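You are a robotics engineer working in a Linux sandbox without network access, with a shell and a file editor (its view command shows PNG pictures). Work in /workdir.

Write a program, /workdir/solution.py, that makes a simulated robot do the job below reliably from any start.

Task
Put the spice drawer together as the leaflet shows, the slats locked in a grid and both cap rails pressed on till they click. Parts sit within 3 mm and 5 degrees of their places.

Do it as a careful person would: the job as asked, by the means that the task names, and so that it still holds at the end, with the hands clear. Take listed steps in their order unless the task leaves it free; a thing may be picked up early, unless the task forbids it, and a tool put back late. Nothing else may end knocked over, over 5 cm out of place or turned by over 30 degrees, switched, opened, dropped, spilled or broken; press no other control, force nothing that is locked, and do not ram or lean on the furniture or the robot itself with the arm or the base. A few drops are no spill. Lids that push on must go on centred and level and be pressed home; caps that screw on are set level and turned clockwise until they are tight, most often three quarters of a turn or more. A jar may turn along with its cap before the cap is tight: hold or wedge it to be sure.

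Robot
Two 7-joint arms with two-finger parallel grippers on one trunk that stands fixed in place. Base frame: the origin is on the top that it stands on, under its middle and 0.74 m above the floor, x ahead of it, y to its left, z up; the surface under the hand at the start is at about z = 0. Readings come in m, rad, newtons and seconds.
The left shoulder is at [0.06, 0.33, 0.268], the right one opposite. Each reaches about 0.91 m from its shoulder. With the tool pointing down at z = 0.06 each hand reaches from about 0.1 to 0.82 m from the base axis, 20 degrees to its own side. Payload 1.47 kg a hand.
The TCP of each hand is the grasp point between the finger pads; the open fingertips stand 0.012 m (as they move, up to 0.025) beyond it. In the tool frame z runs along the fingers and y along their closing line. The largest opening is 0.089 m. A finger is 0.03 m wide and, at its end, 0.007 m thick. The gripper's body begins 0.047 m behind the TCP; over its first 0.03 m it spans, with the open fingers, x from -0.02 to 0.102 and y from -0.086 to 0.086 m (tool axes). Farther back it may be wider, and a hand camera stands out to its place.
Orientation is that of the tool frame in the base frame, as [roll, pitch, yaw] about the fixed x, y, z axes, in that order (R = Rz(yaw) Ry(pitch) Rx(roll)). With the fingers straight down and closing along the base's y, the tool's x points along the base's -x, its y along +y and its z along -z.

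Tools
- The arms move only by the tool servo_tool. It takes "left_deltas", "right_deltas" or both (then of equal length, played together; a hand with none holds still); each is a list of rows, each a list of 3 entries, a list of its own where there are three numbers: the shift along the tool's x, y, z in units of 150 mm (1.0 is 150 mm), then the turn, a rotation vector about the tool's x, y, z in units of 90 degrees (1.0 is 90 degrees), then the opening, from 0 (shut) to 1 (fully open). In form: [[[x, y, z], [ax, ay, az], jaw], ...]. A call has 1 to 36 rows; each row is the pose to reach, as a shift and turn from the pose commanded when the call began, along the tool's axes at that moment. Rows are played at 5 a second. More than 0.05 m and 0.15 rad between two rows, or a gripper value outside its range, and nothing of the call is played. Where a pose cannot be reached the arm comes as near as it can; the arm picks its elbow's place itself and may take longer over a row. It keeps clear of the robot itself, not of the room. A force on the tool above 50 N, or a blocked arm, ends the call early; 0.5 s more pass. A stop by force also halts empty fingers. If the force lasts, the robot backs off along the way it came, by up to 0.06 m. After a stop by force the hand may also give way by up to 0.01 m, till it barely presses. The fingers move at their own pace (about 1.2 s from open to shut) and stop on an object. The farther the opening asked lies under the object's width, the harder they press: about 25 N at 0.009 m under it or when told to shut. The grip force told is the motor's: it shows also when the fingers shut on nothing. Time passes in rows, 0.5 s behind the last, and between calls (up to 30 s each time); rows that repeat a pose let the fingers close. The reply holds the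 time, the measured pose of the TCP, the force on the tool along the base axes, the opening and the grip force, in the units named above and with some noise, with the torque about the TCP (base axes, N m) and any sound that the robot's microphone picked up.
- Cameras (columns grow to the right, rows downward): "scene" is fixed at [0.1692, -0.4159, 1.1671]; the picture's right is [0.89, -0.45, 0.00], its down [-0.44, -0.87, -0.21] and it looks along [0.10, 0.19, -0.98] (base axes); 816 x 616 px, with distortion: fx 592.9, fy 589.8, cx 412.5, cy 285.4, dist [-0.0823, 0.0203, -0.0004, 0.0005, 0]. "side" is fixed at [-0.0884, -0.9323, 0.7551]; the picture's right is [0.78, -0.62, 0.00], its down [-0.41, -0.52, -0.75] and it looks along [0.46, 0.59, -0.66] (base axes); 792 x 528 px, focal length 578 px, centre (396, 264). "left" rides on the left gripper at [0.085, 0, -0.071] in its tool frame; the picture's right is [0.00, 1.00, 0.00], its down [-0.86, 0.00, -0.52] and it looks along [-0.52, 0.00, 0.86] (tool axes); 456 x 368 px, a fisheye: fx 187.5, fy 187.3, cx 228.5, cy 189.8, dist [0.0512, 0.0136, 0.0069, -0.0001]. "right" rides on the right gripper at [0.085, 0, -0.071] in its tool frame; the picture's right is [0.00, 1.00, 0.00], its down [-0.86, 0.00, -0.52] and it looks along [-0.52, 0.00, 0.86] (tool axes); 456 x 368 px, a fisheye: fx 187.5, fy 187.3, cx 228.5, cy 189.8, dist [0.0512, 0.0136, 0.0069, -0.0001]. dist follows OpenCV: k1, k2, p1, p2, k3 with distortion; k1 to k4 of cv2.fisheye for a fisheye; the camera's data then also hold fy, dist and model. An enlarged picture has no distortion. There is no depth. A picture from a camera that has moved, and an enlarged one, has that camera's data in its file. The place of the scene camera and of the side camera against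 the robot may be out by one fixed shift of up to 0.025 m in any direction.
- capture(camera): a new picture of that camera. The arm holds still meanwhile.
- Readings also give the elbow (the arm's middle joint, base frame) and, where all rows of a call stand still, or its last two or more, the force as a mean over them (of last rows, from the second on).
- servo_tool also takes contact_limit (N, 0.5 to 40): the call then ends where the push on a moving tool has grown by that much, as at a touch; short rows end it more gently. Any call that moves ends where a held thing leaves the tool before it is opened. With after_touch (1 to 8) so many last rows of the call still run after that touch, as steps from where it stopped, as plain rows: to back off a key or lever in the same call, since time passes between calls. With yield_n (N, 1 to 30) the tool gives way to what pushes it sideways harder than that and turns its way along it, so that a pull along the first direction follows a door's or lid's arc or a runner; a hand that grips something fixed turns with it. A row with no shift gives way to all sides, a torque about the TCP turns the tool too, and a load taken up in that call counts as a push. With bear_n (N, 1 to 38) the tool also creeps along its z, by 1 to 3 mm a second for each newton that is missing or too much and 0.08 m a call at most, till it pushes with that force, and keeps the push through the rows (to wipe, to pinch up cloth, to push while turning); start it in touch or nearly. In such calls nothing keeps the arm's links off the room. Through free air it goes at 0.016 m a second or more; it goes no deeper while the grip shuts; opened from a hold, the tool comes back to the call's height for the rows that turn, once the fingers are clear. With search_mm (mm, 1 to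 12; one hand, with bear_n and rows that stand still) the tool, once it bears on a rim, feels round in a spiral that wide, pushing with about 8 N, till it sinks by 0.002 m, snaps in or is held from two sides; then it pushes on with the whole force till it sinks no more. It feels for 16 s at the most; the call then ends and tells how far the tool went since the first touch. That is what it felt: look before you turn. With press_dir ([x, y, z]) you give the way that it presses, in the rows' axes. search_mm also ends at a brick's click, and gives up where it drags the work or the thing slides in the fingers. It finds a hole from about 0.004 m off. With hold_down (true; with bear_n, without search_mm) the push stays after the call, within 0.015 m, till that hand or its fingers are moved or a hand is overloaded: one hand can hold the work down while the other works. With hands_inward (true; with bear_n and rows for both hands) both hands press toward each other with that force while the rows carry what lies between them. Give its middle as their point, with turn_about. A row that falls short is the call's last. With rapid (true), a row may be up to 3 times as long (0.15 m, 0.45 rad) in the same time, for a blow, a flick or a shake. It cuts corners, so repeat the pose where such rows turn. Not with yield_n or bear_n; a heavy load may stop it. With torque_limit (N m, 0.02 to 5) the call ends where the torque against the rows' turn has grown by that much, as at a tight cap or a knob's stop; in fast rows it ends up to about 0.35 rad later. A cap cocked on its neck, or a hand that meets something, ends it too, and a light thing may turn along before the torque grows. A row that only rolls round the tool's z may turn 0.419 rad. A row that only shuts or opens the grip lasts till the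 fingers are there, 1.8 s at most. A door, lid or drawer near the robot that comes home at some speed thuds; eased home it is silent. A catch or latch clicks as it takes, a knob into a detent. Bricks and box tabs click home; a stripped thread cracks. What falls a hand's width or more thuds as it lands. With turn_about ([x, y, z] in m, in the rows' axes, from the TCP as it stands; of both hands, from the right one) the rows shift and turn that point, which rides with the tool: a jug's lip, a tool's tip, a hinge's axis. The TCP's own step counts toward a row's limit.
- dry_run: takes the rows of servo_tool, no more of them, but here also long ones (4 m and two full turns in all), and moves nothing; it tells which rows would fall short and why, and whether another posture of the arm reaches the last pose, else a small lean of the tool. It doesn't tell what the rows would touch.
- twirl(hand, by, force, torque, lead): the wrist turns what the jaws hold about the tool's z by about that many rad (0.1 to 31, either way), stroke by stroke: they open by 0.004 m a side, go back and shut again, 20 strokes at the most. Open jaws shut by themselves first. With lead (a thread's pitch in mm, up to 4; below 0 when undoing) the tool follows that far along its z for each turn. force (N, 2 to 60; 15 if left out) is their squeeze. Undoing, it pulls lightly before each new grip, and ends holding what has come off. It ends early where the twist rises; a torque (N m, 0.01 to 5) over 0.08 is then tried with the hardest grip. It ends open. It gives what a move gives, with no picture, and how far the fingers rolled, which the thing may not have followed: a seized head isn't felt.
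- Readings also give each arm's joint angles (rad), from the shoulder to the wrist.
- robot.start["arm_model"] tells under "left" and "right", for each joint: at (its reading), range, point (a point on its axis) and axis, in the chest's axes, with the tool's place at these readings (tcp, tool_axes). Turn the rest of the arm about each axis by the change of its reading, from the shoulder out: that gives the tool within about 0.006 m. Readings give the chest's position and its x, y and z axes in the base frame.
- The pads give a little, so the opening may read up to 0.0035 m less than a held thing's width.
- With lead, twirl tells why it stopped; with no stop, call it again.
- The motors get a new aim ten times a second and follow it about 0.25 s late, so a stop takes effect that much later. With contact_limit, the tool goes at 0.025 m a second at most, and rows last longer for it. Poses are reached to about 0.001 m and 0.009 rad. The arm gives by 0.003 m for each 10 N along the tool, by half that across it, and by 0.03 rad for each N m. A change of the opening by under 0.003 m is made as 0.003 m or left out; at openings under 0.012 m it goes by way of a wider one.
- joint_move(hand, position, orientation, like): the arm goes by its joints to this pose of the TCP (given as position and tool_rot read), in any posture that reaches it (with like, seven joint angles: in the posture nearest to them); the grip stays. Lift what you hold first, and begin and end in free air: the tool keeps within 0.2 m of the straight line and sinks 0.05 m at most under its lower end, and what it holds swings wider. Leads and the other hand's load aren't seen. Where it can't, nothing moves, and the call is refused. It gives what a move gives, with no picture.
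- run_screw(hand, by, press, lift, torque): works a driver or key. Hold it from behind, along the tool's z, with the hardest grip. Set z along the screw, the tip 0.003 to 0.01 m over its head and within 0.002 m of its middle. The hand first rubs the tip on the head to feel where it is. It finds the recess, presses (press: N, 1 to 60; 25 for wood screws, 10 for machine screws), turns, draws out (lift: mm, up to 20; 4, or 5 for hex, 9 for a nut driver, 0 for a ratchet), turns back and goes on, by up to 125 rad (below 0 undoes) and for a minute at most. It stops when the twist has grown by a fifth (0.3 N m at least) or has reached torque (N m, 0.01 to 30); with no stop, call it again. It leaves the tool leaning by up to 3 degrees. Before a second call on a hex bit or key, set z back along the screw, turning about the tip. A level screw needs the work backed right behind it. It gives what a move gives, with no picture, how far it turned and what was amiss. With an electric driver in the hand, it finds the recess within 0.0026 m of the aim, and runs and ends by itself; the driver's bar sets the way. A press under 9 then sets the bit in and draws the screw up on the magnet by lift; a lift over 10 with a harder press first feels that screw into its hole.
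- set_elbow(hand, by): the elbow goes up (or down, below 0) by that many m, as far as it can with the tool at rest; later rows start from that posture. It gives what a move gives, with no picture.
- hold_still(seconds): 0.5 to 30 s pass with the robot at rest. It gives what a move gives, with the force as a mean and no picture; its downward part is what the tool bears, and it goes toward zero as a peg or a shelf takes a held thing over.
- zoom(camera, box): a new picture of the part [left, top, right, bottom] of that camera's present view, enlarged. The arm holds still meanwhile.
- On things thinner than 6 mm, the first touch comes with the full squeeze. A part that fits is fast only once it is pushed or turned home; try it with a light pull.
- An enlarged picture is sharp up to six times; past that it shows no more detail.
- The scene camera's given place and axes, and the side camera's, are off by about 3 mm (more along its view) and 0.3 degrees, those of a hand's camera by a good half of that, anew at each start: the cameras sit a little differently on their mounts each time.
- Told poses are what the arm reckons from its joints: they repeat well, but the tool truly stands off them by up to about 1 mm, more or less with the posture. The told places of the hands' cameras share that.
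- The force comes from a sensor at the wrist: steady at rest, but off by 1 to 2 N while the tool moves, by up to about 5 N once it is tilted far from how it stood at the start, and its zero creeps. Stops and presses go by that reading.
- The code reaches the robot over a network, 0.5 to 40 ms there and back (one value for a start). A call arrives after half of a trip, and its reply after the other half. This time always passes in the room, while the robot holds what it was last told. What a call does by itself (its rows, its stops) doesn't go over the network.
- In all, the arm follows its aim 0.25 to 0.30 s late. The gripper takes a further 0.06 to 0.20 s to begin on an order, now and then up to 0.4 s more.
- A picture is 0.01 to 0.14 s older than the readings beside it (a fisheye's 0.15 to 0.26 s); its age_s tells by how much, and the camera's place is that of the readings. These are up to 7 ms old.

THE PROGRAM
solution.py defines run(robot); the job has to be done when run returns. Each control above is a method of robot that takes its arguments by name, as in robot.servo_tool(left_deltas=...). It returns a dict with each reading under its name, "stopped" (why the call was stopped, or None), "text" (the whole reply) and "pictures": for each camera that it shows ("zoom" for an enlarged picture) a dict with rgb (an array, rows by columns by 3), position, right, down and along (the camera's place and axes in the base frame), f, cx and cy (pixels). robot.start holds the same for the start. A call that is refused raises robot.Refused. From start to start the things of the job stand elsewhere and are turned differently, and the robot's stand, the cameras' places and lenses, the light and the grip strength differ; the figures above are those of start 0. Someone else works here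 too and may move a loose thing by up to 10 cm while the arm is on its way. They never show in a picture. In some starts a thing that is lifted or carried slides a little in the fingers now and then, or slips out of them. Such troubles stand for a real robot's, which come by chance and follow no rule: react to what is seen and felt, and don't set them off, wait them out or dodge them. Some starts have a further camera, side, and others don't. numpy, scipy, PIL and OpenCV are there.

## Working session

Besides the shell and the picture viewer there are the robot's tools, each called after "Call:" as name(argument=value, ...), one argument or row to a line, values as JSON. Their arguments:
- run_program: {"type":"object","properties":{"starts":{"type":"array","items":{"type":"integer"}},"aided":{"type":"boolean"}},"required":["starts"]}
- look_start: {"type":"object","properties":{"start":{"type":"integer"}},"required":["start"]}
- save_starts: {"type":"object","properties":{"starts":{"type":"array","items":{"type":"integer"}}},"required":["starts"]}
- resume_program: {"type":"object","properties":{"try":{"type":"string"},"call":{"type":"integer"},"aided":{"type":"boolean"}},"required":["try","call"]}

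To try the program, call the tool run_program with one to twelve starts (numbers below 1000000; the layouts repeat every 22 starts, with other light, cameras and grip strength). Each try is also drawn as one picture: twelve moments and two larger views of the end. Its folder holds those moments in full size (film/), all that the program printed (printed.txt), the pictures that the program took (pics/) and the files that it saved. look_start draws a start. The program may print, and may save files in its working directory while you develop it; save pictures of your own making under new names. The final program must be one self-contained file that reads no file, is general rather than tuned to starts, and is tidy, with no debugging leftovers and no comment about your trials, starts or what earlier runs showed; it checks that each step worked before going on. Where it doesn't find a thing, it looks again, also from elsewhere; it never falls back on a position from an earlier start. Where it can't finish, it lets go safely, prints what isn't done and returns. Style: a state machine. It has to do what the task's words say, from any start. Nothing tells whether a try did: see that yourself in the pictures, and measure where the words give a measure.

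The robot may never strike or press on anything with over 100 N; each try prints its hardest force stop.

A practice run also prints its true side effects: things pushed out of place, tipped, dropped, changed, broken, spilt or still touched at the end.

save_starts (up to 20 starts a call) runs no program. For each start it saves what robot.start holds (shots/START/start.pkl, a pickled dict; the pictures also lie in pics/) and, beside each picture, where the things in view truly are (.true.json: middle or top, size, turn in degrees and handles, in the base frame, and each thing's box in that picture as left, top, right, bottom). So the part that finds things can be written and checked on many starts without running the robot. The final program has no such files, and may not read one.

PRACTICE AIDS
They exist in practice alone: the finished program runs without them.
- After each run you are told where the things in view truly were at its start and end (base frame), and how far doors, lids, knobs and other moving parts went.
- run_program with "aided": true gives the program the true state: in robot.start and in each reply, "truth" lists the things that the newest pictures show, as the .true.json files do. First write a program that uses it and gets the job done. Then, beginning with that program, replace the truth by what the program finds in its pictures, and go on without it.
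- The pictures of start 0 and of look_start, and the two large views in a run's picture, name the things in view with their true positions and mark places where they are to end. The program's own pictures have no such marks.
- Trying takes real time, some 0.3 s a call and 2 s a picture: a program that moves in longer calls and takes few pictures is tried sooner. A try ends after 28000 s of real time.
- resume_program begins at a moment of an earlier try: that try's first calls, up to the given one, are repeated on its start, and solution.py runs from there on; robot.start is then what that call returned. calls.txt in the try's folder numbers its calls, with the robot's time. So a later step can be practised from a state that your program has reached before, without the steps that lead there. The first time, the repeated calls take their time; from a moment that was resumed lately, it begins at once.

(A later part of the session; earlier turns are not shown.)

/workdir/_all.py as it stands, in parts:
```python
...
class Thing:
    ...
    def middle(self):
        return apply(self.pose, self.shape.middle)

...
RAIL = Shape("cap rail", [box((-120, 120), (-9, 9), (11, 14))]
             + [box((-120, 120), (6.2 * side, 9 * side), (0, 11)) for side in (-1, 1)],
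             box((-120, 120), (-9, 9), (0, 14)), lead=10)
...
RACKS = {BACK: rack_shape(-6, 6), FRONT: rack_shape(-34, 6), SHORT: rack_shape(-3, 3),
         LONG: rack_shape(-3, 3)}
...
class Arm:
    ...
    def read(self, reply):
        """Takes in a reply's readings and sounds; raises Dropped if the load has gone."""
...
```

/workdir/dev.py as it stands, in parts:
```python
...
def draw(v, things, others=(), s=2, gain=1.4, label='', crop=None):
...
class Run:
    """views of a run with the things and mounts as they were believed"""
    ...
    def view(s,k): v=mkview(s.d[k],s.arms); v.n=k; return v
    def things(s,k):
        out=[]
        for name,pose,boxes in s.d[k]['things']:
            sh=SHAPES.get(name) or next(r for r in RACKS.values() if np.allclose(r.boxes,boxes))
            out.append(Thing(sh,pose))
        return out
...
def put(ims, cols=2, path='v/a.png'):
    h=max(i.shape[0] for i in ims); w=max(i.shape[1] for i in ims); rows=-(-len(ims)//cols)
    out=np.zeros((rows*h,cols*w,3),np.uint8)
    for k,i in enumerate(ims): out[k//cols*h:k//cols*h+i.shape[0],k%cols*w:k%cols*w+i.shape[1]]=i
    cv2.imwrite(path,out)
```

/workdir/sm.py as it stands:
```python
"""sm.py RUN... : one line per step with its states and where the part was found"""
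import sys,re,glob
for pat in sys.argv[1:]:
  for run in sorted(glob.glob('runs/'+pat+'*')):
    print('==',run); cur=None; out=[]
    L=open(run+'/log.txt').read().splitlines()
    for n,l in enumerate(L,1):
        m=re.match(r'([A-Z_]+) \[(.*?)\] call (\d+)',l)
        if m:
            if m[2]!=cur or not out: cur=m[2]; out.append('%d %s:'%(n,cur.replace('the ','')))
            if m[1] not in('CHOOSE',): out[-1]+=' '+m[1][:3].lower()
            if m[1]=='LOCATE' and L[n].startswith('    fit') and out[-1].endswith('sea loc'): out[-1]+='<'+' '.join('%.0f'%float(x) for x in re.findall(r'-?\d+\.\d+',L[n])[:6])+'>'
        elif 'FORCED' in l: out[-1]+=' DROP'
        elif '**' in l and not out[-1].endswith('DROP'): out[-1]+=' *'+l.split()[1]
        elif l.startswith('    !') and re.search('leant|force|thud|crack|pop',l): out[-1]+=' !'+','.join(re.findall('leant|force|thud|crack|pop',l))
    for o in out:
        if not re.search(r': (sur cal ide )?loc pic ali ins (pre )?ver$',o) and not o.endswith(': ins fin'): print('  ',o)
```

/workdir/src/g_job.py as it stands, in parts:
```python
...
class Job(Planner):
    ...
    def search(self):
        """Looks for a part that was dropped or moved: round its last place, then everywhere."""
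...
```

```bash
cd /workdir; python sm.py 047; grep -h FORCED runs/047*/log.txt; cp -r src src_bak8
```

```text
== runs/047_start0
   1 back panel: sur cal ide sur ide loc pic ali ins ver
   136 front: loc pic ali DROP sea loc<322 -503 8 -66 -0 0> pic han ali ins ver
   197 right short slat: fin
== runs/047_start1
   63 front: loc pic ali DROP !thud *Dropped sea loc<328 -471 19 -39 0 -0> pic ali ins ver
   123 right short slat: fin
== runs/047_start10
   1 back panel: sur cal ide loc pic ali *Dropped sea loc<398 -165 57 90 -19 97> pic han ali ins ver
   128 front: loc pic ali DROP !thud *Dropped sea loc<371 -502 8 -65 0 0> pic han ali ins ver
   190 right short slat: fin
== runs/047_start2
   154 front: loc pic ali DROP sea loc<331 -507 8 -68 0 -1> pic han ali ins ali ins ver
   226 right short slat: fin
== runs/047_start4
   87 front: loc pic ali DROP !thud *Dropped sea loc<325 -467 17 -35 -0 0> pic ali ins ver
   142 right short slat: fin
== runs/047_start5
   63 front: loc pic ali DROP sea loc<403 -172 79 -104 19 144> pic han han !thud res *Dropped sea loc<332 -4 16 -23 0 -180> pic ali ins ver
   151 right short slat: fin
== runs/047_start6
   60 front: loc pic ali DROP sea loc<339 -519 22 43 -0 0> pic ali ins ver
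   114 right short slat: fin
== runs/047_start7
   130 front: loc pic ali DROP sea loc<297 -219 54 -24 -20 -65> pic ali ins ver
   184 right short slat: fin
== runs/047_start8
   144 front: loc pic ali DROP sea loc<311 -419 63 105 -0 0> pic han ali ins ver
   209 right short slat: fin
== runs/047_start9
   60 front: loc pic ali DROP sea loc<333 -504 8 -66 0 1> pic han ali ins ver
   123 right short slat: fin
    FORCED DROP 2 22 (330.2 -475.7 68.2 | 0.09 -0.06 0.11)
    FORCED DROP 4 22 (329.4 -475.8 102.5 | -0.09 -0.02 0.00)
    FORCED DROP 6 22 (329.6 -475.9 119.9 | 0.03 0.00 0.11)
    FORCED DROP 1 22 (330.1 -476.0 51.2 | -0.09 -0.05 0.00)
    FORCED DROP 4 22 (330.0 -475.6 102.7 | -0.09 -0.15 0.00)
    FORCED DROP 11 22 (353.3 -329.6 120.8 | 0.21 0.28 -32.03)
    FORCED DROP 7 22 (340.6 -445.5 120.2 | -0.03 -0.16 -6.82)
    FORCED DROP 16 22 (304.8 -222.6 120.9 | -0.09 0.31 -64.11)
    FORCED DROP 7 22 (340.7 -445.9 119.1 | -0.32 -0.10 -6.42)
    FORCED DROP 1 22 (328.7 -475.9 51.2 | -0.21 0.10 -0.17)
```

```bash
cd /workdir; cat > lg.sh <<'E'
#!/bin/bash
# lg.sh RUN FROM TO : the log without the fits of searches
grep -n "" runs/$1/log.txt | sed -n "$2,$3p" | grep -v "fit leaflet\|fit frame\|misfit" | awk '/SEARCH|IDENTIFY/{s=1;print;next} /^[0-9]*:[A-Z]/{s=0} !s' | cut -c1-${4:-190}
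E
chmod +x lg.sh; ./lg.sh 047_start5 63 125; grep -n "" runs/047_start0/log.txt | sed -n 1,125p | grep -v "sup 0.[0-3]" | cut -c1-150
```

```text
63:CHOOSE [the front] call 93 t=215 cpu=39
64:LOCATE [the front] call 93 t=215 cpu=39
65:    fit front v27-27 (330.2 -476.2 4.6 | -0.08 -0.12 0.14) step [-0.7  0.1 -0.2 -0.8 -1.  -0.5] sup 0.84 end 0.60 n 402 ev 197
66:PICK [the front] call 99 t=235 cpu=42
67:    grasp right q 0 along 0 open 40 w 15.9 (0.0 -26.0 98.4 | 180.00 0.00 -0.00)
68:ALIGN [the front] call 105 t=244 cpu=42
69:    FORCED DROP 11 22 (353.3 -329.6 120.8 | 0.21 0.28 -32.03)
70:    ** Dropped ['(280.1 559.8 330.0 | -179.91 -0.11 0.00)', '(310.7 -275.5 218.8 | 179.97 0.29 -51.17)']
71:SEARCH [the front] call 107 t=250 cpu=42
89:LOCATE [the front] call 127 t=281 cpu=56
90:    fit front v35-35 (403.0 -172.1 78.7 | -103.82 19.25 144.38) step [ -0.2   0.6  -0.4 -11.3  -0.6  -4.8] sup 0.81 end 0.64 n 472 ev 217
91:PICK [the front] call 130 t=304 cpu=58
92:    grasp right q 1 along -0 open 50 w 25.5 (0.0 -60.0 50.0 | 90.00 0.00 -180.00)
93:HAND_OVER [the front] call 136 t=314 cpu=58
94:    fit front v36-36 (370.0 -19.8 189.4 | -43.65 -2.44 -3.36) step [  2.7  -0.7   0.7  19.3   6.5 -70.3] sup 0.63 end 0.22 n 329 ev 91
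95:    fit front v36-36 (368.4 -19.8 189.8 | -43.88 -2.58 -3.26) step [  0.9  -0.7   1.2  15.2   3.7 -70.7] sup 0.61 end 0.19 n 328 ev 84
96:    grasp right q 1 along -0 open 50 w 25.5 (0.0 -60.0 50.0 | 90.00 0.00 -180.00)
97:HAND_OVER [the front] call 147 t=341 cpu=61
98:    fit front v37-37 (368.6 -13.6 188.6 | -42.53 -2.63 -2.29) step [ -2.5   4.7   5.7  26.3 -12.7  12. ] sup 0.56 end 0.15 n 344 ev 72
99:    fit front v37-37 (378.8 -24.5 191.6 | -43.29 -2.20 -2.90) step [ 8.8 -3.8  1.2 12.3  0.   9.3] sup 0.52 end 0.24 n 336 ev 56
100:    ! left heard: thud / stopped in row 1 (right hand): the held thing left the tool; the commanded pose is now the measured one
101:    short left 1 (316.3 35.7 276.5 | 137.40 -2.81 -2.18) of (316.5 35.8 276.3 | 137.47 -2.63 -2.29) q [-0.218, -0.771, 0.618, 2.597, 1.227, 1.255, -0.213] stopped in row 1 (right hand): 
102:    grasp right q 1 along -0 open 50 w 25.5 (0.0 -60.0 50.0 | 90.00 0.00 -180.00)
103:RESTAGE [the front] call 161 t=368 cpu=63
104:    ** Dropped ['(280.0 559.8 330.4 | 179.79 0.00 -0.06)', '(364.4 -32.4 266.3 | 179.91 0.29 179.62)']
105:SEARCH [the front] call 164 t=377 cpu=63
122:LOCATE [the front] call 184 t=408 cpu=75
123:    fit front v45-45 (331.7 -3.7 16.1 | -23.23 0.16 -179.87) step [ 0.2 -0.2 -0.3 -9.6 -1.3 -1.5] sup 0.85 end 0.74 n 317 ev 159
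124:PICK [the front] call 187 t=427 cpu=75
125:    grasp right q 0 along 0 open 28 w 15.9 (0.0 -26.0 98.4 | 180.00 0.00 180.00)
1:SURVEY [the back panel] call 0 t=0 cpu=0
2:    fit frame v0-13 (318.8 -181.0 -2.9 | 0.25 0.15 -179.87) step [-2.3  0.7  0.1  4.4  2.7 -1.9] sup 0.47 end 0.47 n 4453 ev 552
3:    fit frame v0-13 (318.8 -181.0 -2.9 | 0.24 0.19 -179.89) step [-1.5  0.   0.  -0.2  0.6 -0.2] sup 0.48 end 0.47 n 4455 ev 560
4:    fit frame v0-13 (315.1 -178.6 1.0 | -0.27 -0.17 0.43) step [-0.1 -0.6 -2.  -4.7 -3.   3.4] sup 0.43 end 0.38 n 4434 ev 367
5:    fit frame v0-13 (314.9 -178.6 1.0 | -0.29 -0.06 0.36) step [-1.6 -0.  -0.  -0.3  1.9 -1.3] sup 0.44 end 0.38 n 4434 ev 384
6:    fit frame v0-13 (318.9 -181.0 -2.9 | 0.25 0.15 -179.88) step [ 0.8 -1.1  0.1  4.4  2.7 -0.3] sup 0.47 end 0.47 n 4453 ev 552
7:    fit frame v0-13 (318.8 -181.0 -2.9 | 0.23 0.22 -179.90) step [-1.4  0.   0.  -0.4  1.3 -0.4] sup 0.48 end 0.48 n 4455 ev 563
8:    fit frame v0-13 (318.9 -181.0 -2.9 | 0.26 0.15 -179.87) step [-1.6  2.6 -2.9  4.5  2.6 -1.4] sup 0.47 end 0.47 n 4453 ev 552
9:    fit frame v0-13 (318.8 -181.0 -2.9 | 0.25 0.16 -179.88) step [-1.5  0.  -0.  -0.1  0.2 -0.1] sup 0.47 end 0.47 n 4453 ev 551
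10:    fit frame v0-13 (314.8 -178.6 1.0 | -0.31 0.02 0.32) step [-1.1  4.7 -2.  -5.4  0.3  4.1] sup 0.44 end 0.38 n 4443 ev 381
11:    fit frame v0-13 (314.8 -178.6 1.0 | -0.31 0.01 0.32) step [-1.5 -0.  -0.   0.  -0.2  0.1] sup 0.44 end 0.38 n 4442 ev 381
12:    fit frame v0-13 (314.8 -178.6 1.0 | -0.31 0.02 0.32) step [-4.1 -0.5 -2.  -5.4  0.3  1.4] sup 0.44 end 0.38 n 4441 ev 381
13:    fit frame v0-13 (314.8 -178.6 1.0 | -0.31 0.01 0.32) step [-1.5 -0.  -0.   0.  -0.2  0. ] sup 0.44 end 0.38 n 4442 ev 381
20:    fit frame v0-13 (318.9 -180.9 -3.0 | 0.05 0.33 -179.94) step [ 0.1  0.2 -0.1  0.9  1.8 -0.8] sup 0.48 end 0.48 n 4458 ev 557
21:CALIBRATE [the back panel] call 35 t=72 cpu=10
22:    mounts ['(-0.6 -0.1 -0.4 | 0.12 -0.23 -0.01)', '(-1.7 1.2 -1.8 | 0.11 -0.08 -0.12)'] (315.8 -180.2 0.0 | 0.00 0.00 0.12)
23:IDENTIFY [the back panel] call 54 t=130 cpu=11
24:    fit leaflet v0-13 (494.9 -129.7 4.6 | -29.54 -0.11 -92.87) step [ 0.4  1.1 -1.1 -5.7  0.8 -5.3] sup 0.73 end 0.66 n 1347 ev 509
25:    fit front v0-13 (331.0 -478.0 4.3 | -0.49 -0.13 0.16) step [ 0.9 -0.8 -0.5 -8.5 -2.3  4.8] sup 0.61 end 0.53 n 4325 ev 1144
26:    fit front v0-13 (331.0 -477.5 4.5 | -0.09 -0.13 0.14) step [ 0.  -0.3  0.  -1.5  0.1 -0.3] sup 0.61 end 0.53 n 4326 ev 1111
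27:    fit back panel v0-13 (331.0 25.4 5.0 | -0.40 0.19 -179.89) step [-1.5 -0.2 -0.  -7.   3.3  1.3] sup 0.66 end 0.64 n 2734 ev 858
28:    fit back panel v0-13 (331.0 25.0 4.7 | -0.06 0.21 -179.89) step [ 0.  -0.1 -0.2 -1.1  0.3  0. ] sup 0.66 end 0.65 n 2734 ev 844
29:    fit long slat v0-13 (330.9 -385.9 3.6 | -0.00 0.07 -179.88) step [ 0.1 -0.1  0.6 -0.1  1.2  0.8] sup 0.64 end 0.59 n 2111 ev 623
30:    fit long slat v0-13 (330.9 -385.9 3.6 | -0.00 0.07 -179.87) step [ 0. -0.  0. -0.  0.  0.] sup 0.64 end 0.59 n 2111 ev 622
31:    fit long slat v0-13 (296.6 174.1 4.4 | -0.06 0.12 -179.91) step [ 2.8 -0.1 -1.6 -1.1  2.   1.8] sup 0.43 end 0.35 n 2185 ev 181
32:    fit long slat v0-13 (296.6 174.1 4.4 | -0.07 0.13 -179.91) step [ 1.5 -0.  -0.  -0.1  0.2  0. ] sup 0.43 end 0.35 n 2185 ev 180
33:    fit long slat v0-13 (296.8 174.1 4.4 | -0.05 0.12 -179.91) step [ 6.6 -0.1 -1.6 -0.9  2.1  1.8] sup 0.43 end 0.35 n 2184 ev 179
34:    fit long slat v0-13 (296.6 174.1 4.4 | -0.07 0.13 -179.91) step [ 1.7 -0.  -0.  -0.2  0.1 -0. ] sup 0.43 end 0.35 n 2185 ev 181
35:    fit long slat v0-13 (365.8 174.2 4.6 | -0.06 0.17 -179.89) step [ 1.2 -0.3 -1.4 -1.1  2.9  2.2] sup 0.44 end 0.34 n 2114 ev 196
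36:    fit long slat v0-13 (296.6 174.1 4.4 | -0.07 0.13 -179.91) step [ 2.  -0.   0.  -0.1 -0.6 -0.4] sup 0.43 end 0.35 n 2185 ev 181
37:    fit long slat v0-13 (365.9 174.2 4.6 | -0.06 0.17 -179.89) step [ 5.  -0.3 -1.4 -1.   3.   2.3] sup 0.44 end 0.34 n 2114 ev 194
38:    fit long slat v0-13 (296.6 174.1 4.4 | -0.07 0.13 -179.91) step [ 2.1 -0.   0.  -0.2 -0.7 -0.4] sup 0.43 end 0.35 n 2185 ev 180
39:    fit cap rail v0-13 (390.7 282.4 -2.4 | -0.74 0.09 161.83) step [ -1.9   0.8  -0.4 -13.    1.5  -1.5] sup 0.68 end 0.75 n 1350 ev 448
40:    fit cap rail v0-13 (390.7 282.2 -2.5 | -0.01 0.10 161.82) step [-0.1 -0.1 -0.1 -0.1  0.3 -0.2] sup 0.68 end 0.75 n 1350 ev 444
41:    fit cap rail v0-13 (361.5 -672.9 6.3 | -0.54 0.00 0.63) step [-2.9 -3.9 -3.7 -9.5  0.1 -6. ] sup 0.58 end 0.45 n 1294 ev 296
42:    fit cap rail v0-13 (362.1 -673.4 5.9 | -0.96 0.12 0.43) step [-6.8 -0.4 -0.4 -7.2  2.1 -3.4] sup 0.58 end 0.43 n 1292 ev 297
43:    fit cap rail v0-13 (362.0 -672.8 6.3 | -0.55 0.00 0.63) step [-6.1 -3.8 -3.7 -9.6  0.1 -6. ] sup 0.58 end 0.42 n 1292 ev 295
44:    fit cap rail v0-13 (361.7 -673.3 5.9 | -0.97 0.10 0.47) step [-4.7 -0.5 -0.4 -7.3  1.8 -2.7] sup 0.58 end 0.44 n 1292 ev 298
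45:    fit cap rail v0-13 (361.1 -672.9 6.3 | -0.57 0.02 0.61) step [ 0.3 -3.9 -3.7 -9.9  0.4 -6.4] sup 0.58 end 0.46 n 1294 ev 298
46:    fit cap rail v0-13 (362.0 -673.4 5.9 | -0.98 0.13 0.43) step [-6.4 -0.4 -0.4 -7.2  1.9 -3.1] sup 0.58 end 0.43 n 1292 ev 297
47:    fit cap rail v0-13 (361.8 -673.1 6.1 | 0.54 -0.02 -179.41) step [ 4.6  2.  -3.9  9.5 -0.3 -6.4] sup 0.58 end 0.43 n 1292 ev 296
48:    fit cap rail v0-13 (362.1 -673.5 5.9 | 0.95 -0.13 -179.58) step [ 7.   0.3 -0.3  7.1 -2.1 -2.9] sup 0.58 end 0.41 n 1290 ev 297
49:    fit short slat v0-13 (331.0 174.2 4.5 | 0.08 -0.16 0.10) step [-0.4 -0.5 -1.5  1.4 -2.8 -2.2] sup 0.61 end 0.64 n 1848 ev 471
50:    fit short slat v0-13 (331.0 174.1 4.5 | 0.00 -0.17 0.10) step [ 0.   0.  -0.   0.1 -0.2  0. ] sup 0.60 end 0.64 n 1848 ev 471
51:    fit short slat v0-13 (331.1 77.7 3.6 | -0.02 -0.14 0.09) step [-1.6  0.   0.6 -0.3 -2.5 -1.9] sup 0.62 end 0.64 n 1844 ev 496
52:    fit short slat v0-13 (331.1 77.7 3.6 | -0.00 -0.15 0.09) step [-0.  -0.   0.  -0.  -0.1 -0. ] sup 0.62 end 0.64 n 1844 ev 496
53:    fit short slat v0-13 (331.1 126.1 4.5 | 0.06 0.10 -179.94) step [ 0.6  0.3 -1.5  1.   1.7  8.7] sup 0.60 end 0.62 n 1889 ev 468
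54:    fit short slat v0-13 (331.1 126.1 4.5 | 0.00 0.11 -179.93) step [ 0.   0.  -0.   0.1  0.2  0.1] sup 0.60 end 0.62 n 1889 ev 469
55:    fit long slat v0-13 (331.6 -434.2 3.5 | 0.24 0.02 -179.86) step [ 1.2  0.3  0.5  4.1  0.4 -0.4] sup 0.64 end 0.54 n 2069 ev 603
56:    fit long slat v0-13 (331.6 -434.0 3.5 | 0.02 0.03 -179.85) step [0.  0.  0.  0.3 0.1 0.1] sup 0.64 end 0.54 n 2073 ev 600
57:    fit cap rail v0-13 (361.5 -672.9 6.3 | -0.54 0.00 0.63) step [-2.9 -3.9 -3.7 -9.5  0.1 -6. ] sup 0.58 end 0.45 n 1294 ev 296
58:    fit cap rail v0-13 (362.1 -673.4 5.9 | -0.96 0.12 0.43) step [-6.8 -0.4 -0.4 -7.2  2.1 -3.4] sup 0.58 end 0.43 n 1292 ev 297
59:    fit cap rail v0-13 (362.0 -672.8 6.3 | -0.55 0.00 0.63) step [-6.1 -3.8 -3.7 -9.6  0.1 -6. ] sup 0.58 end 0.42 n 1292 ev 295
60:    fit cap rail v0-13 (361.7 -673.3 5.9 | -0.97 0.10 0.47) step [-4.7 -0.5 -0.4 -7.3  1.8 -2.7] sup 0.58 end 0.44 n 1292 ev 298
61:    fit cap rail v0-13 (361.1 -672.9 6.3 | -0.57 0.02 0.61) step [ 0.3 -3.9 -3.7 -9.9  0.4 -6.4] sup 0.58 end 0.46 n 1294 ev 298
62:    fit cap rail v0-13 (362.0 -673.4 5.9 | -0.98 0.13 0.43) step [-6.4 -0.4 -0.4 -7.2  1.9 -3.1] sup 0.58 end 0.43 n 1292 ev 297
63:    fit cap rail v0-13 (361.8 -673.1 6.1 | 0.54 -0.02 -179.41) step [ 4.6  2.  -3.9  9.5 -0.3 -6.4] sup 0.58 end 0.43 n 1292 ev 296
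64:    fit cap rail v0-13 (362.1 -673.5 5.9 | 0.95 -0.13 -179.58) step [ 7.   0.3 -0.3  7.1 -2.1 -2.9] sup 0.58 end 0.41 n 1290 ev 297
65:    fit cap rail v0-13 (364.9 -672.9 6.3 | 0.55 0.02 -179.35) step [ 5.3  1.9 -3.7  9.6  0.4 -5.4] sup 0.57 end 0.29 n 1295 ev 283
66:    fit cap rail v0-13 (361.7 -673.3 5.9 | 0.96 -0.09 -179.53) step [ 4.6  0.4 -0.4  7.2 -2.1 -3. ] sup 0.58 end 0.44 n 1292 ev 297
67:    fit cap rail v0-13 (361.3 -673.0 6.2 | 0.55 -0.02 -179.40) step [ 1.3  1.9 -3.8  9.5 -0.4 -6.2] sup 0.58 end 0.46 n 1294 ev 298
68:    fit cap rail v0-13 (362.0 -673.3 5.9 | 0.96 -0.13 -179.57) step [ 6.6  0.3 -0.3  7.2 -2.  -2.9] sup 0.58 end 0.42 n 1290 ev 295
70:    fit cap rail v0-13 (364.8 -680.3 -6.9 | 0.34 -0.47 173.75) step [ 5.   1.7  1.2  1.8 -7.3 11.6] sup 0.40 end 0.49 n 1297 ev 69
71:    fit cap rail v0-13 (324.6 -689.6 -6.2 | 0.53 -2.28 176.00) step [  0.3  -7.3  -4.2  10.  -39.5  37. ] sup 0.44 end 0.16 n 1258 ev 113
74:    fit cap rail v0-13 (423.2 -672.6 5.9 | -0.30 -0.09 0.40) step [ 0.  -2.1  2.9 -5.3 -1.5 -1.6] sup 0.46 end 0.14 n 1293 ev 141
75:    fit cap rail v0-13 (361.6 -673.4 5.9 | -0.74 0.12 0.44) step [-3.8 -0.3  0.1 -7.6  3.5  0.7] sup 0.58 end 0.45 n 1292 ev 297
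76:    fit cap rail v0-13 (322.6 -688.6 -5.6 | 0.56 -2.38 176.40) step [ -1.6  -8.1  -3.6  10.7 -41.2  43.8] sup 0.47 end 0.14 n 1253 ev 146
78:    fit cap rail v0-13 (316.2 -688.1 -5.3 | 0.53 -2.36 176.43) step [  1.   -7.9  -3.3  10.2 -41.   44.4] sup 0.46 end 0.10 n 1249 ev 132
80:    fit batten v0-13 (330.8 230.5 0.4 | -0.60 0.23 -179.88) step [  1.5   0.8   0.4 -10.5   4.1  -6.7] sup 0.70 end 0.63 n 907 ev 314
81:    fit batten v0-13 (330.7 230.3 0.5 | -0.01 0.30 -179.89) step [ 0.1 -0.1  0.1 -0.1  1.2 -0.2] sup 0.69 end 0.62 n 906 ev 309
82:    fit batten v0-13 (393.3 -665.4 7.5 | -0.15 0.33 -178.88) step [-0.3 -0.1 -4.5 -2.7  5.7 -9.6] sup 0.45 end 0.20 n 925 ev 92
83:    fit batten v0-13 (328.4 -667.2 6.6 | 0.04 0.18 -178.82) step [ 5.6  0.5 -0.6  3.4 -2.6  1. ] sup 0.46 end 0.24 n 907 ev 96
84:    fit batten v0-13 (384.9 -665.9 7.2 | -0.01 0.25 -178.95) step [  0.1   0.1  -4.8  -0.1   4.4 -10.9] sup 0.45 end 0.19 n 931 ev 89
85:    fit batten v0-13 (329.1 -667.3 6.5 | 0.22 0.11 -178.89) step [ 5.4  0.3 -0.4  3.9 -2.4  1.1] sup 0.45 end 0.22 n 907 ev 94
86:    fit batten v0-13 (390.4 -665.4 7.7 | -0.15 0.30 -178.87) step [-1.4 -0.3 -4.3 -2.6  5.3 -9.4] sup 0.44 end 0.18 n 927 ev 88
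87:    fit batten v0-13 (328.5 -667.1 6.7 | 0.01 0.16 -178.81) step [ 5.6  0.5 -0.6  2.8 -2.5  1. ] sup 0.45 end 0.23 n 908 ev 95
88:    fit batten v0-13 (327.4 -667.5 6.3 | 0.30 -0.10 -179.07) step [ 3.8  0.2  0.3  5.2 -1.7  1.2] sup 0.46 end 0.27 n 906 ev 102
89:    fit batten v0-13 (399.1 -666.3 6.5 | 0.53 0.09 -179.42) step [-3.5 -0.1  0.3  4.   3.2 -6.1] sup 0.46 end 0.27 n 918 ev 97
90:    fit batten v0-13 (325.8 -667.5 6.4 | 0.26 -0.12 -179.01) step [ 1.6  0.2  0.4  4.5 -2.   2.3] sup 0.47 end 0.31 n 905 ev 106
91:    fit batten v0-13 (396.3 -666.2 6.5 | 0.46 0.11 -179.36) step [-2.3 -0.1  0.3  3.5  3.8 -6.2] sup 0.45 end 0.21 n 918 ev 89
92:    fit batten v0-13 (324.0 -667.4 6.6 | 0.18 -0.05 -178.91) step [-0.5  0.   0.6  3.2 -0.8  3.9] sup 0.47 end 0.32 n 904 ev 106
93:    fit batten v0-13 (393.7 -666.0 6.8 | 0.30 0.21 -179.23) step [-1.4 -0.   0.2  1.9  4.5 -5.6] sup 0.45 end 0.21 n 919 ev 92
94:    fit batten v0-13 (328.3 -669.5 -6.4 | 0.02 -0.82 2.19) step [ -3.2  -1.9  -6.4   0.1 -14.3 -32.8] sup 0.46 end 0.33 n 905 ev 103
95:    fit batten v0-13 (403.2 -669.6 -8.2 | -0.68 -0.65 1.66) step [ -5.2  -2.8  -2.9 -12.4   2.9  -9.1] sup 0.44 end 0.22 n 914 ev 84
96:    fit batten v0-13 (324.7 -667.8 5.7 | 0.03 -0.63 2.72) step [ -2.7   0.1   5.7   0.4 -11.  -23.4] sup 0.44 end 0.31 n 902 ev 78
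97:    fit batten v0-13 (384.6 -666.0 6.7 | -0.05 -0.95 1.83) step [  0.5  -1.    0.3  -1.7  -5.7 -15.6] sup 0.43 end 0.14 n 934 ev 77
98:    fit batten v0-13 (338.2 -669.2 -6.2 | 0.04 -0.88 2.41) step [  2.7  -2.3  -6.2   0.5 -15.3 -28.9] sup 0.44 end 0.23 n 910 ev 84
99:    fit batten v0-13 (415.9 -669.1 -7.9 | -0.57 -0.88 1.98) step [  0.6  -3.   -2.8 -10.7   0.   -7.5] sup 0.41 end 0.20 n 909 ev 58
100:    fit batten v0-13 (330.3 -592.1 -0.2 | -0.78 -0.16 0.09) step [  0.4   0.4  -0.2 -13.5  -2.7   3.5] sup 0.76 end 0.70 n 582 ev 239
101:    fit batten v0-13 (330.4 -591.9 -0.2 | -0.01 -0.22 0.11) step [ 0.  -0.1 -0.  -0.1 -1.2  0.4] sup 0.76 end 0.70 n 583 ev 239
102:SURVEY [the back panel] call 54 t=130 cpu=52
103:IDENTIFY [the back panel] call 88 t=229 cpu=53
104:    fit cap rail v22-35 (361.4 -684.2 -2.2 | -1.49 -0.12 0.98) step [ -1.9   2.   -5.2 -26.1  -2.   -4.8] sup 0.69 end 0.62 n 1178 ev 406
105:    fit cap rail v22-35 (361.3 -683.9 -2.4 | -0.01 -0.12 0.99) step [-0.1 -0.1 -0.2 -0.1 -0.1  0.1] sup 0.68 end 0.61 n 1178 ev 392
106:CHOOSE [the back panel] call 88 t=229 cpu=59
107:LOCATE [the back panel] call 88 t=229 cpu=59
108:    fit back panel v36-36 (330.6 25.0 4.6 | -0.06 0.23 -179.87) step [ 0.4  0.1 -0.2  0.   0.3  0.3] sup 0.84 end 0.59 n 178 ev 87
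109:PICK [the back panel] call 93 t=250 cpu=60
110:    grasp left q 0 along 0 open 36 w 12.2 (0.0 0.0 68.6 | 180.00 0.00 180.00)
111:ALIGN [the back panel] call 99 t=260 cpu=61
112:    ! left left hand out of reach, approached as far as the arm can: row 1
113:    fit frame v37-38 (315.7 -179.3 -0.0 | -0.00 -0.00 0.16) step [-0.1  1.  -0.  -0.  -0.   0.7] sup 0.72 end 0.68 n 789 ev 291
114:    fit back panel v37-37 (400.0 -179.9 113.5 | 0.21 -0.20 90.05) step [-0.  -0.3 -6.1 -0.  -3.5  1.1] sup 0.64 end 0.44 n 86 ev 25
115:    fit back panel v37-37 (400.0 -179.6 112.8 | 0.21 0.05 90.06) step [ 0.5 -0.3  5.2  0.   1.   1.2] sup 0.66 end 0.50 n 88 ev 28
116:INSERT [the back panel] call 103 t=266 cpu=61
117:      feel False (420.5 -178.9 112.5 | 0.21 -0.20 90.05) [ 0.1  -0.4  -1.3   0.06  0.01  0.  ]
118:      feel False (420.8 -179.4 105.7 | 0.21 -0.20 90.05) [-0.4  -0.4  -1.4   0.06 -0.05 -0.01]
119:      feel False (420.9 -179.1 99.1 | 0.21 -0.20 90.05) [-0.5  -0.1  -1.2   0.02 -0.07  0.  ]
120:      feel False (420.7 -179.1 91.9 | 0.09 -0.20 90.57) [-0.2  -0.4  -1.4   0.06 -0.03  0.  ]
121:      feel False (420.5 -179.4 85.4 | 0.21 -0.09 90.34) [-0.7  -0.7  -1.    0.01  0.09 -0.1 ]
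122:      feel False (420.1 -179.0 77.9 | 0.32 -0.09 90.28) [-1.6  -1.1  -1.8   0.03  0.04 -0.17]
123:      feel False (420.1 -179.1 67.9 | 0.02 0.20 90.16) [-1.1  -0.6  -1.3   0.05 -0.01 -0.06]
124:      feel False (420.1 -179.0 58.2 | -0.09 0.08 90.16) [-0.4  -0.5  -1.    0.03  0.   -0.06]
125:      feel False (420.0 -179.2 47.5 | -0.09 0.08 90.16) [-0.2  -0.6  -1.2   0.1   0.   -0.03]
```

```bash
cd /workdir; python - <<'E'
import glob,re,os
S=[]
for run in sorted(glob.glob('runs/0[234]*')):
    if not os.path.exists(run+'/log.txt') or int(run[5:8])<24: continue
    L=open(run+'/log.txt').read().splitlines()
    c=next((i for i,l in enumerate(L) if l.startswith('CALIBRATE')),None)
    if c is None or not L[0].startswith('SURVEY') or 'call 0' not in L[0]: continue
    f=[tuple(map(float,re.search(r'sup (\S+) end (\S+)',l).groups())) for l in L[:c] if 'fit frame' in l]
    if f: S.append((max(f),run[5:],sum(l.startswith('SURVEY') for l in L)))
print(len(S)); print(sorted(S)[:14]); print([s for s in S if s[2]>1])
E
cat > t34.py <<'E'
from dev import *
import sys
R=Run('runs/'+sys.argv[1]); ims=[]
for k in map(int,sys.argv[2:]):
    v=R.view(k); T=R.things(k)
    part=max((t for t in T if t.shape in (*RACKS,RAIL)),key=lambda t:t.middle[2])
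    ims.append(draw(v,[part],[],s=2,label=str(k)))
put(ims,2)
E
python t34.py 047_start5 36 37; sed -n 136,163p runs/047_start5/calls.txt | cut -c1-150
```

```text
52
[((0.48, 0.48), '047_start0', 2), ((0.48, 0.49), '042_start37', 1), ((0.49, 0.48), '026_start29', 1), ((0.49, 0.52), '026_start33', 1), ((0.5, 0.52), '046_start45', 1), ((0.52, 0.54), '042_start42', 1), ((0.53, 0.48), '028_start14', 2), ((0.53, 0.54), '042_start43', 1), ((0.54, 0.56), '047_start7', 1), ((0.54, 0.6), '047_start2', 1), ((0.54, 0.61), '024_start2', 1), ((0.55, 0.53), '046_start49', 1), ((0.55, 0.56), '024_start7', 1), ((0.56, 0.52), '042_start44', 1)]
[((0.53, 0.48), '028_start14', 2), ((0.57, 0.57), '028_start16', 2), ((0.57, 0.57), '042_start38', 3), ((0.48, 0.48), '047_start0', 2)]
136 314.4 s servo_tool
137 317.1 s dry_run
138 325.1 s servo_tool
139 328.1 s servo_tool
140 328.1 s dry_run
141 334.3 s servo_tool
142 334.4 s zoom
143 335.9 s servo_tool
144 337.5 s servo_tool
145 338.3 s servo_tool
146 339.4 s servo_tool
147 341.4 s servo_tool
148 346.6 s servo_tool
149 347.4 s joint_move
150 349.5 s dry_run
151 351.5 s servo_tool
152 351.5 s dry_run
153 356.9 s servo_tool
154 357.0 s zoom
155 358.5 s servo_tool
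156 361.3 s servo_tool
157 362.2 s servo_tool
158 363.4 s servo_tool
159 365.0 s servo_tool
160 366.2 s servo_tool
161 367.9 s servo_tool
162 373.4 s servo_tool
163 374.1 s joint_move
```

View /workdir/v/a.png

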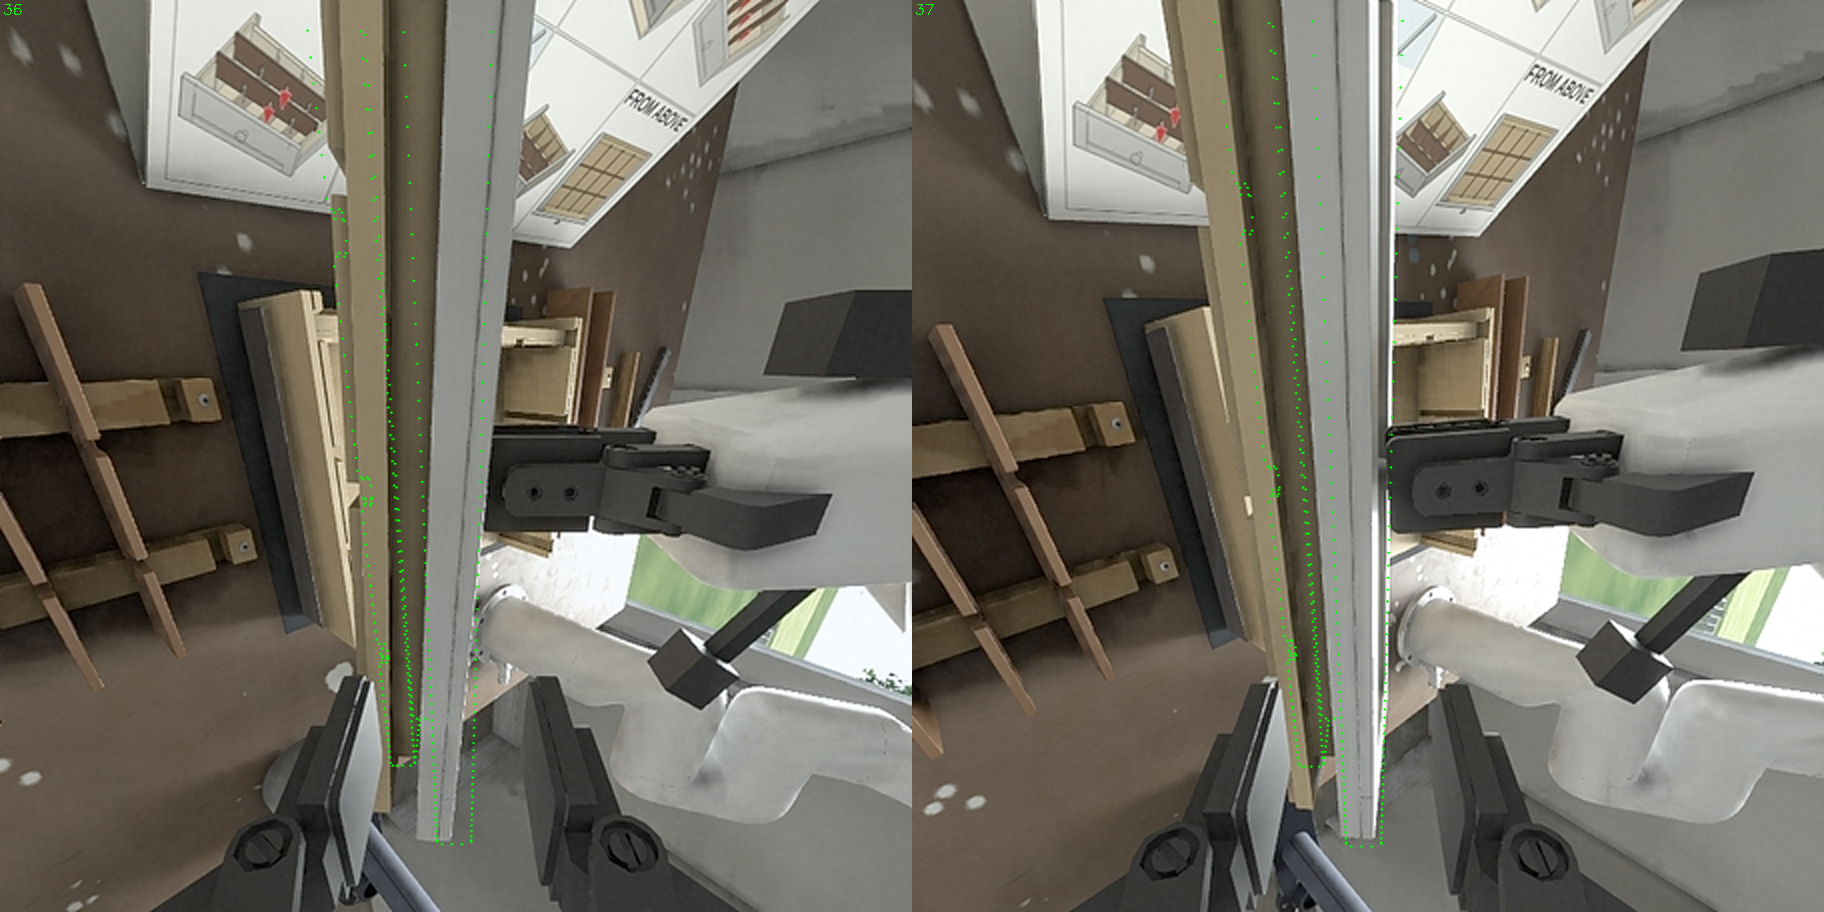

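```bash
cd /workdir && ls && wc -l src/*.py && cat build.sh && ls runs | tail -20
```

```text
_all.py
aided.py
aligns.pkl
build.sh
cases.py
collect.py
dev.py
drop.py
drops_1.pkl
drops_2.pkl
ed.py
hands.pkl
kin.py
lg.sh
lib.py
log.txt
mkresume.py
ph.py
pics
rails.pkl
res.sh
runs
shots
sm.py
solution.py
src
src_bak1
src_bak2
src_bak3
src_bak4
src_bak5
src_bak6
src_bak7
src_bak8
srch.py
start0
stuck.py
t1.py
t10.py
t11.py
t12.py
t13.py
t14.py
t14b.py
t15.py
t16.py
t17.py
t18.py
t19.py
t2.py
t20.py
t21.py
t22.py
t23.py
t24.py
t25.py
t26.py
t27.pkl
t27.py
t28.py
t29.py
t3.py
t30.py
t31.pkl
t31.py
t32.py
t33.py
t34.py
t4.py
t5.py
t6.py
t7.py
t8.py
t9.py
tail_dev.py
tail_drop.py
tail_probe.py
tail_try.py
v
view.py
  222 src/a_geometry.py
  108 src/b_shapes.py
  233 src/c_vision.py
  272 src/d_search.py
  270 src/e_arm.py
   72 src/f_grasps.py
  842 src/g_job.py
 2019 total
#!/bin/bash
# build.sh [extra files]: concatenates the sources into solution.py
cd /workdir
cat src/*.py "$@" > solution.py
042_start44
043_start37
044_start37
045_start37
046_start45
046_start46
046_start47
046_start48
046_start49
046_start50
047_start0
047_start1
047_start10
047_start2
047_start4
047_start5
047_start6
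047_start7
047_start8
047_start9
```

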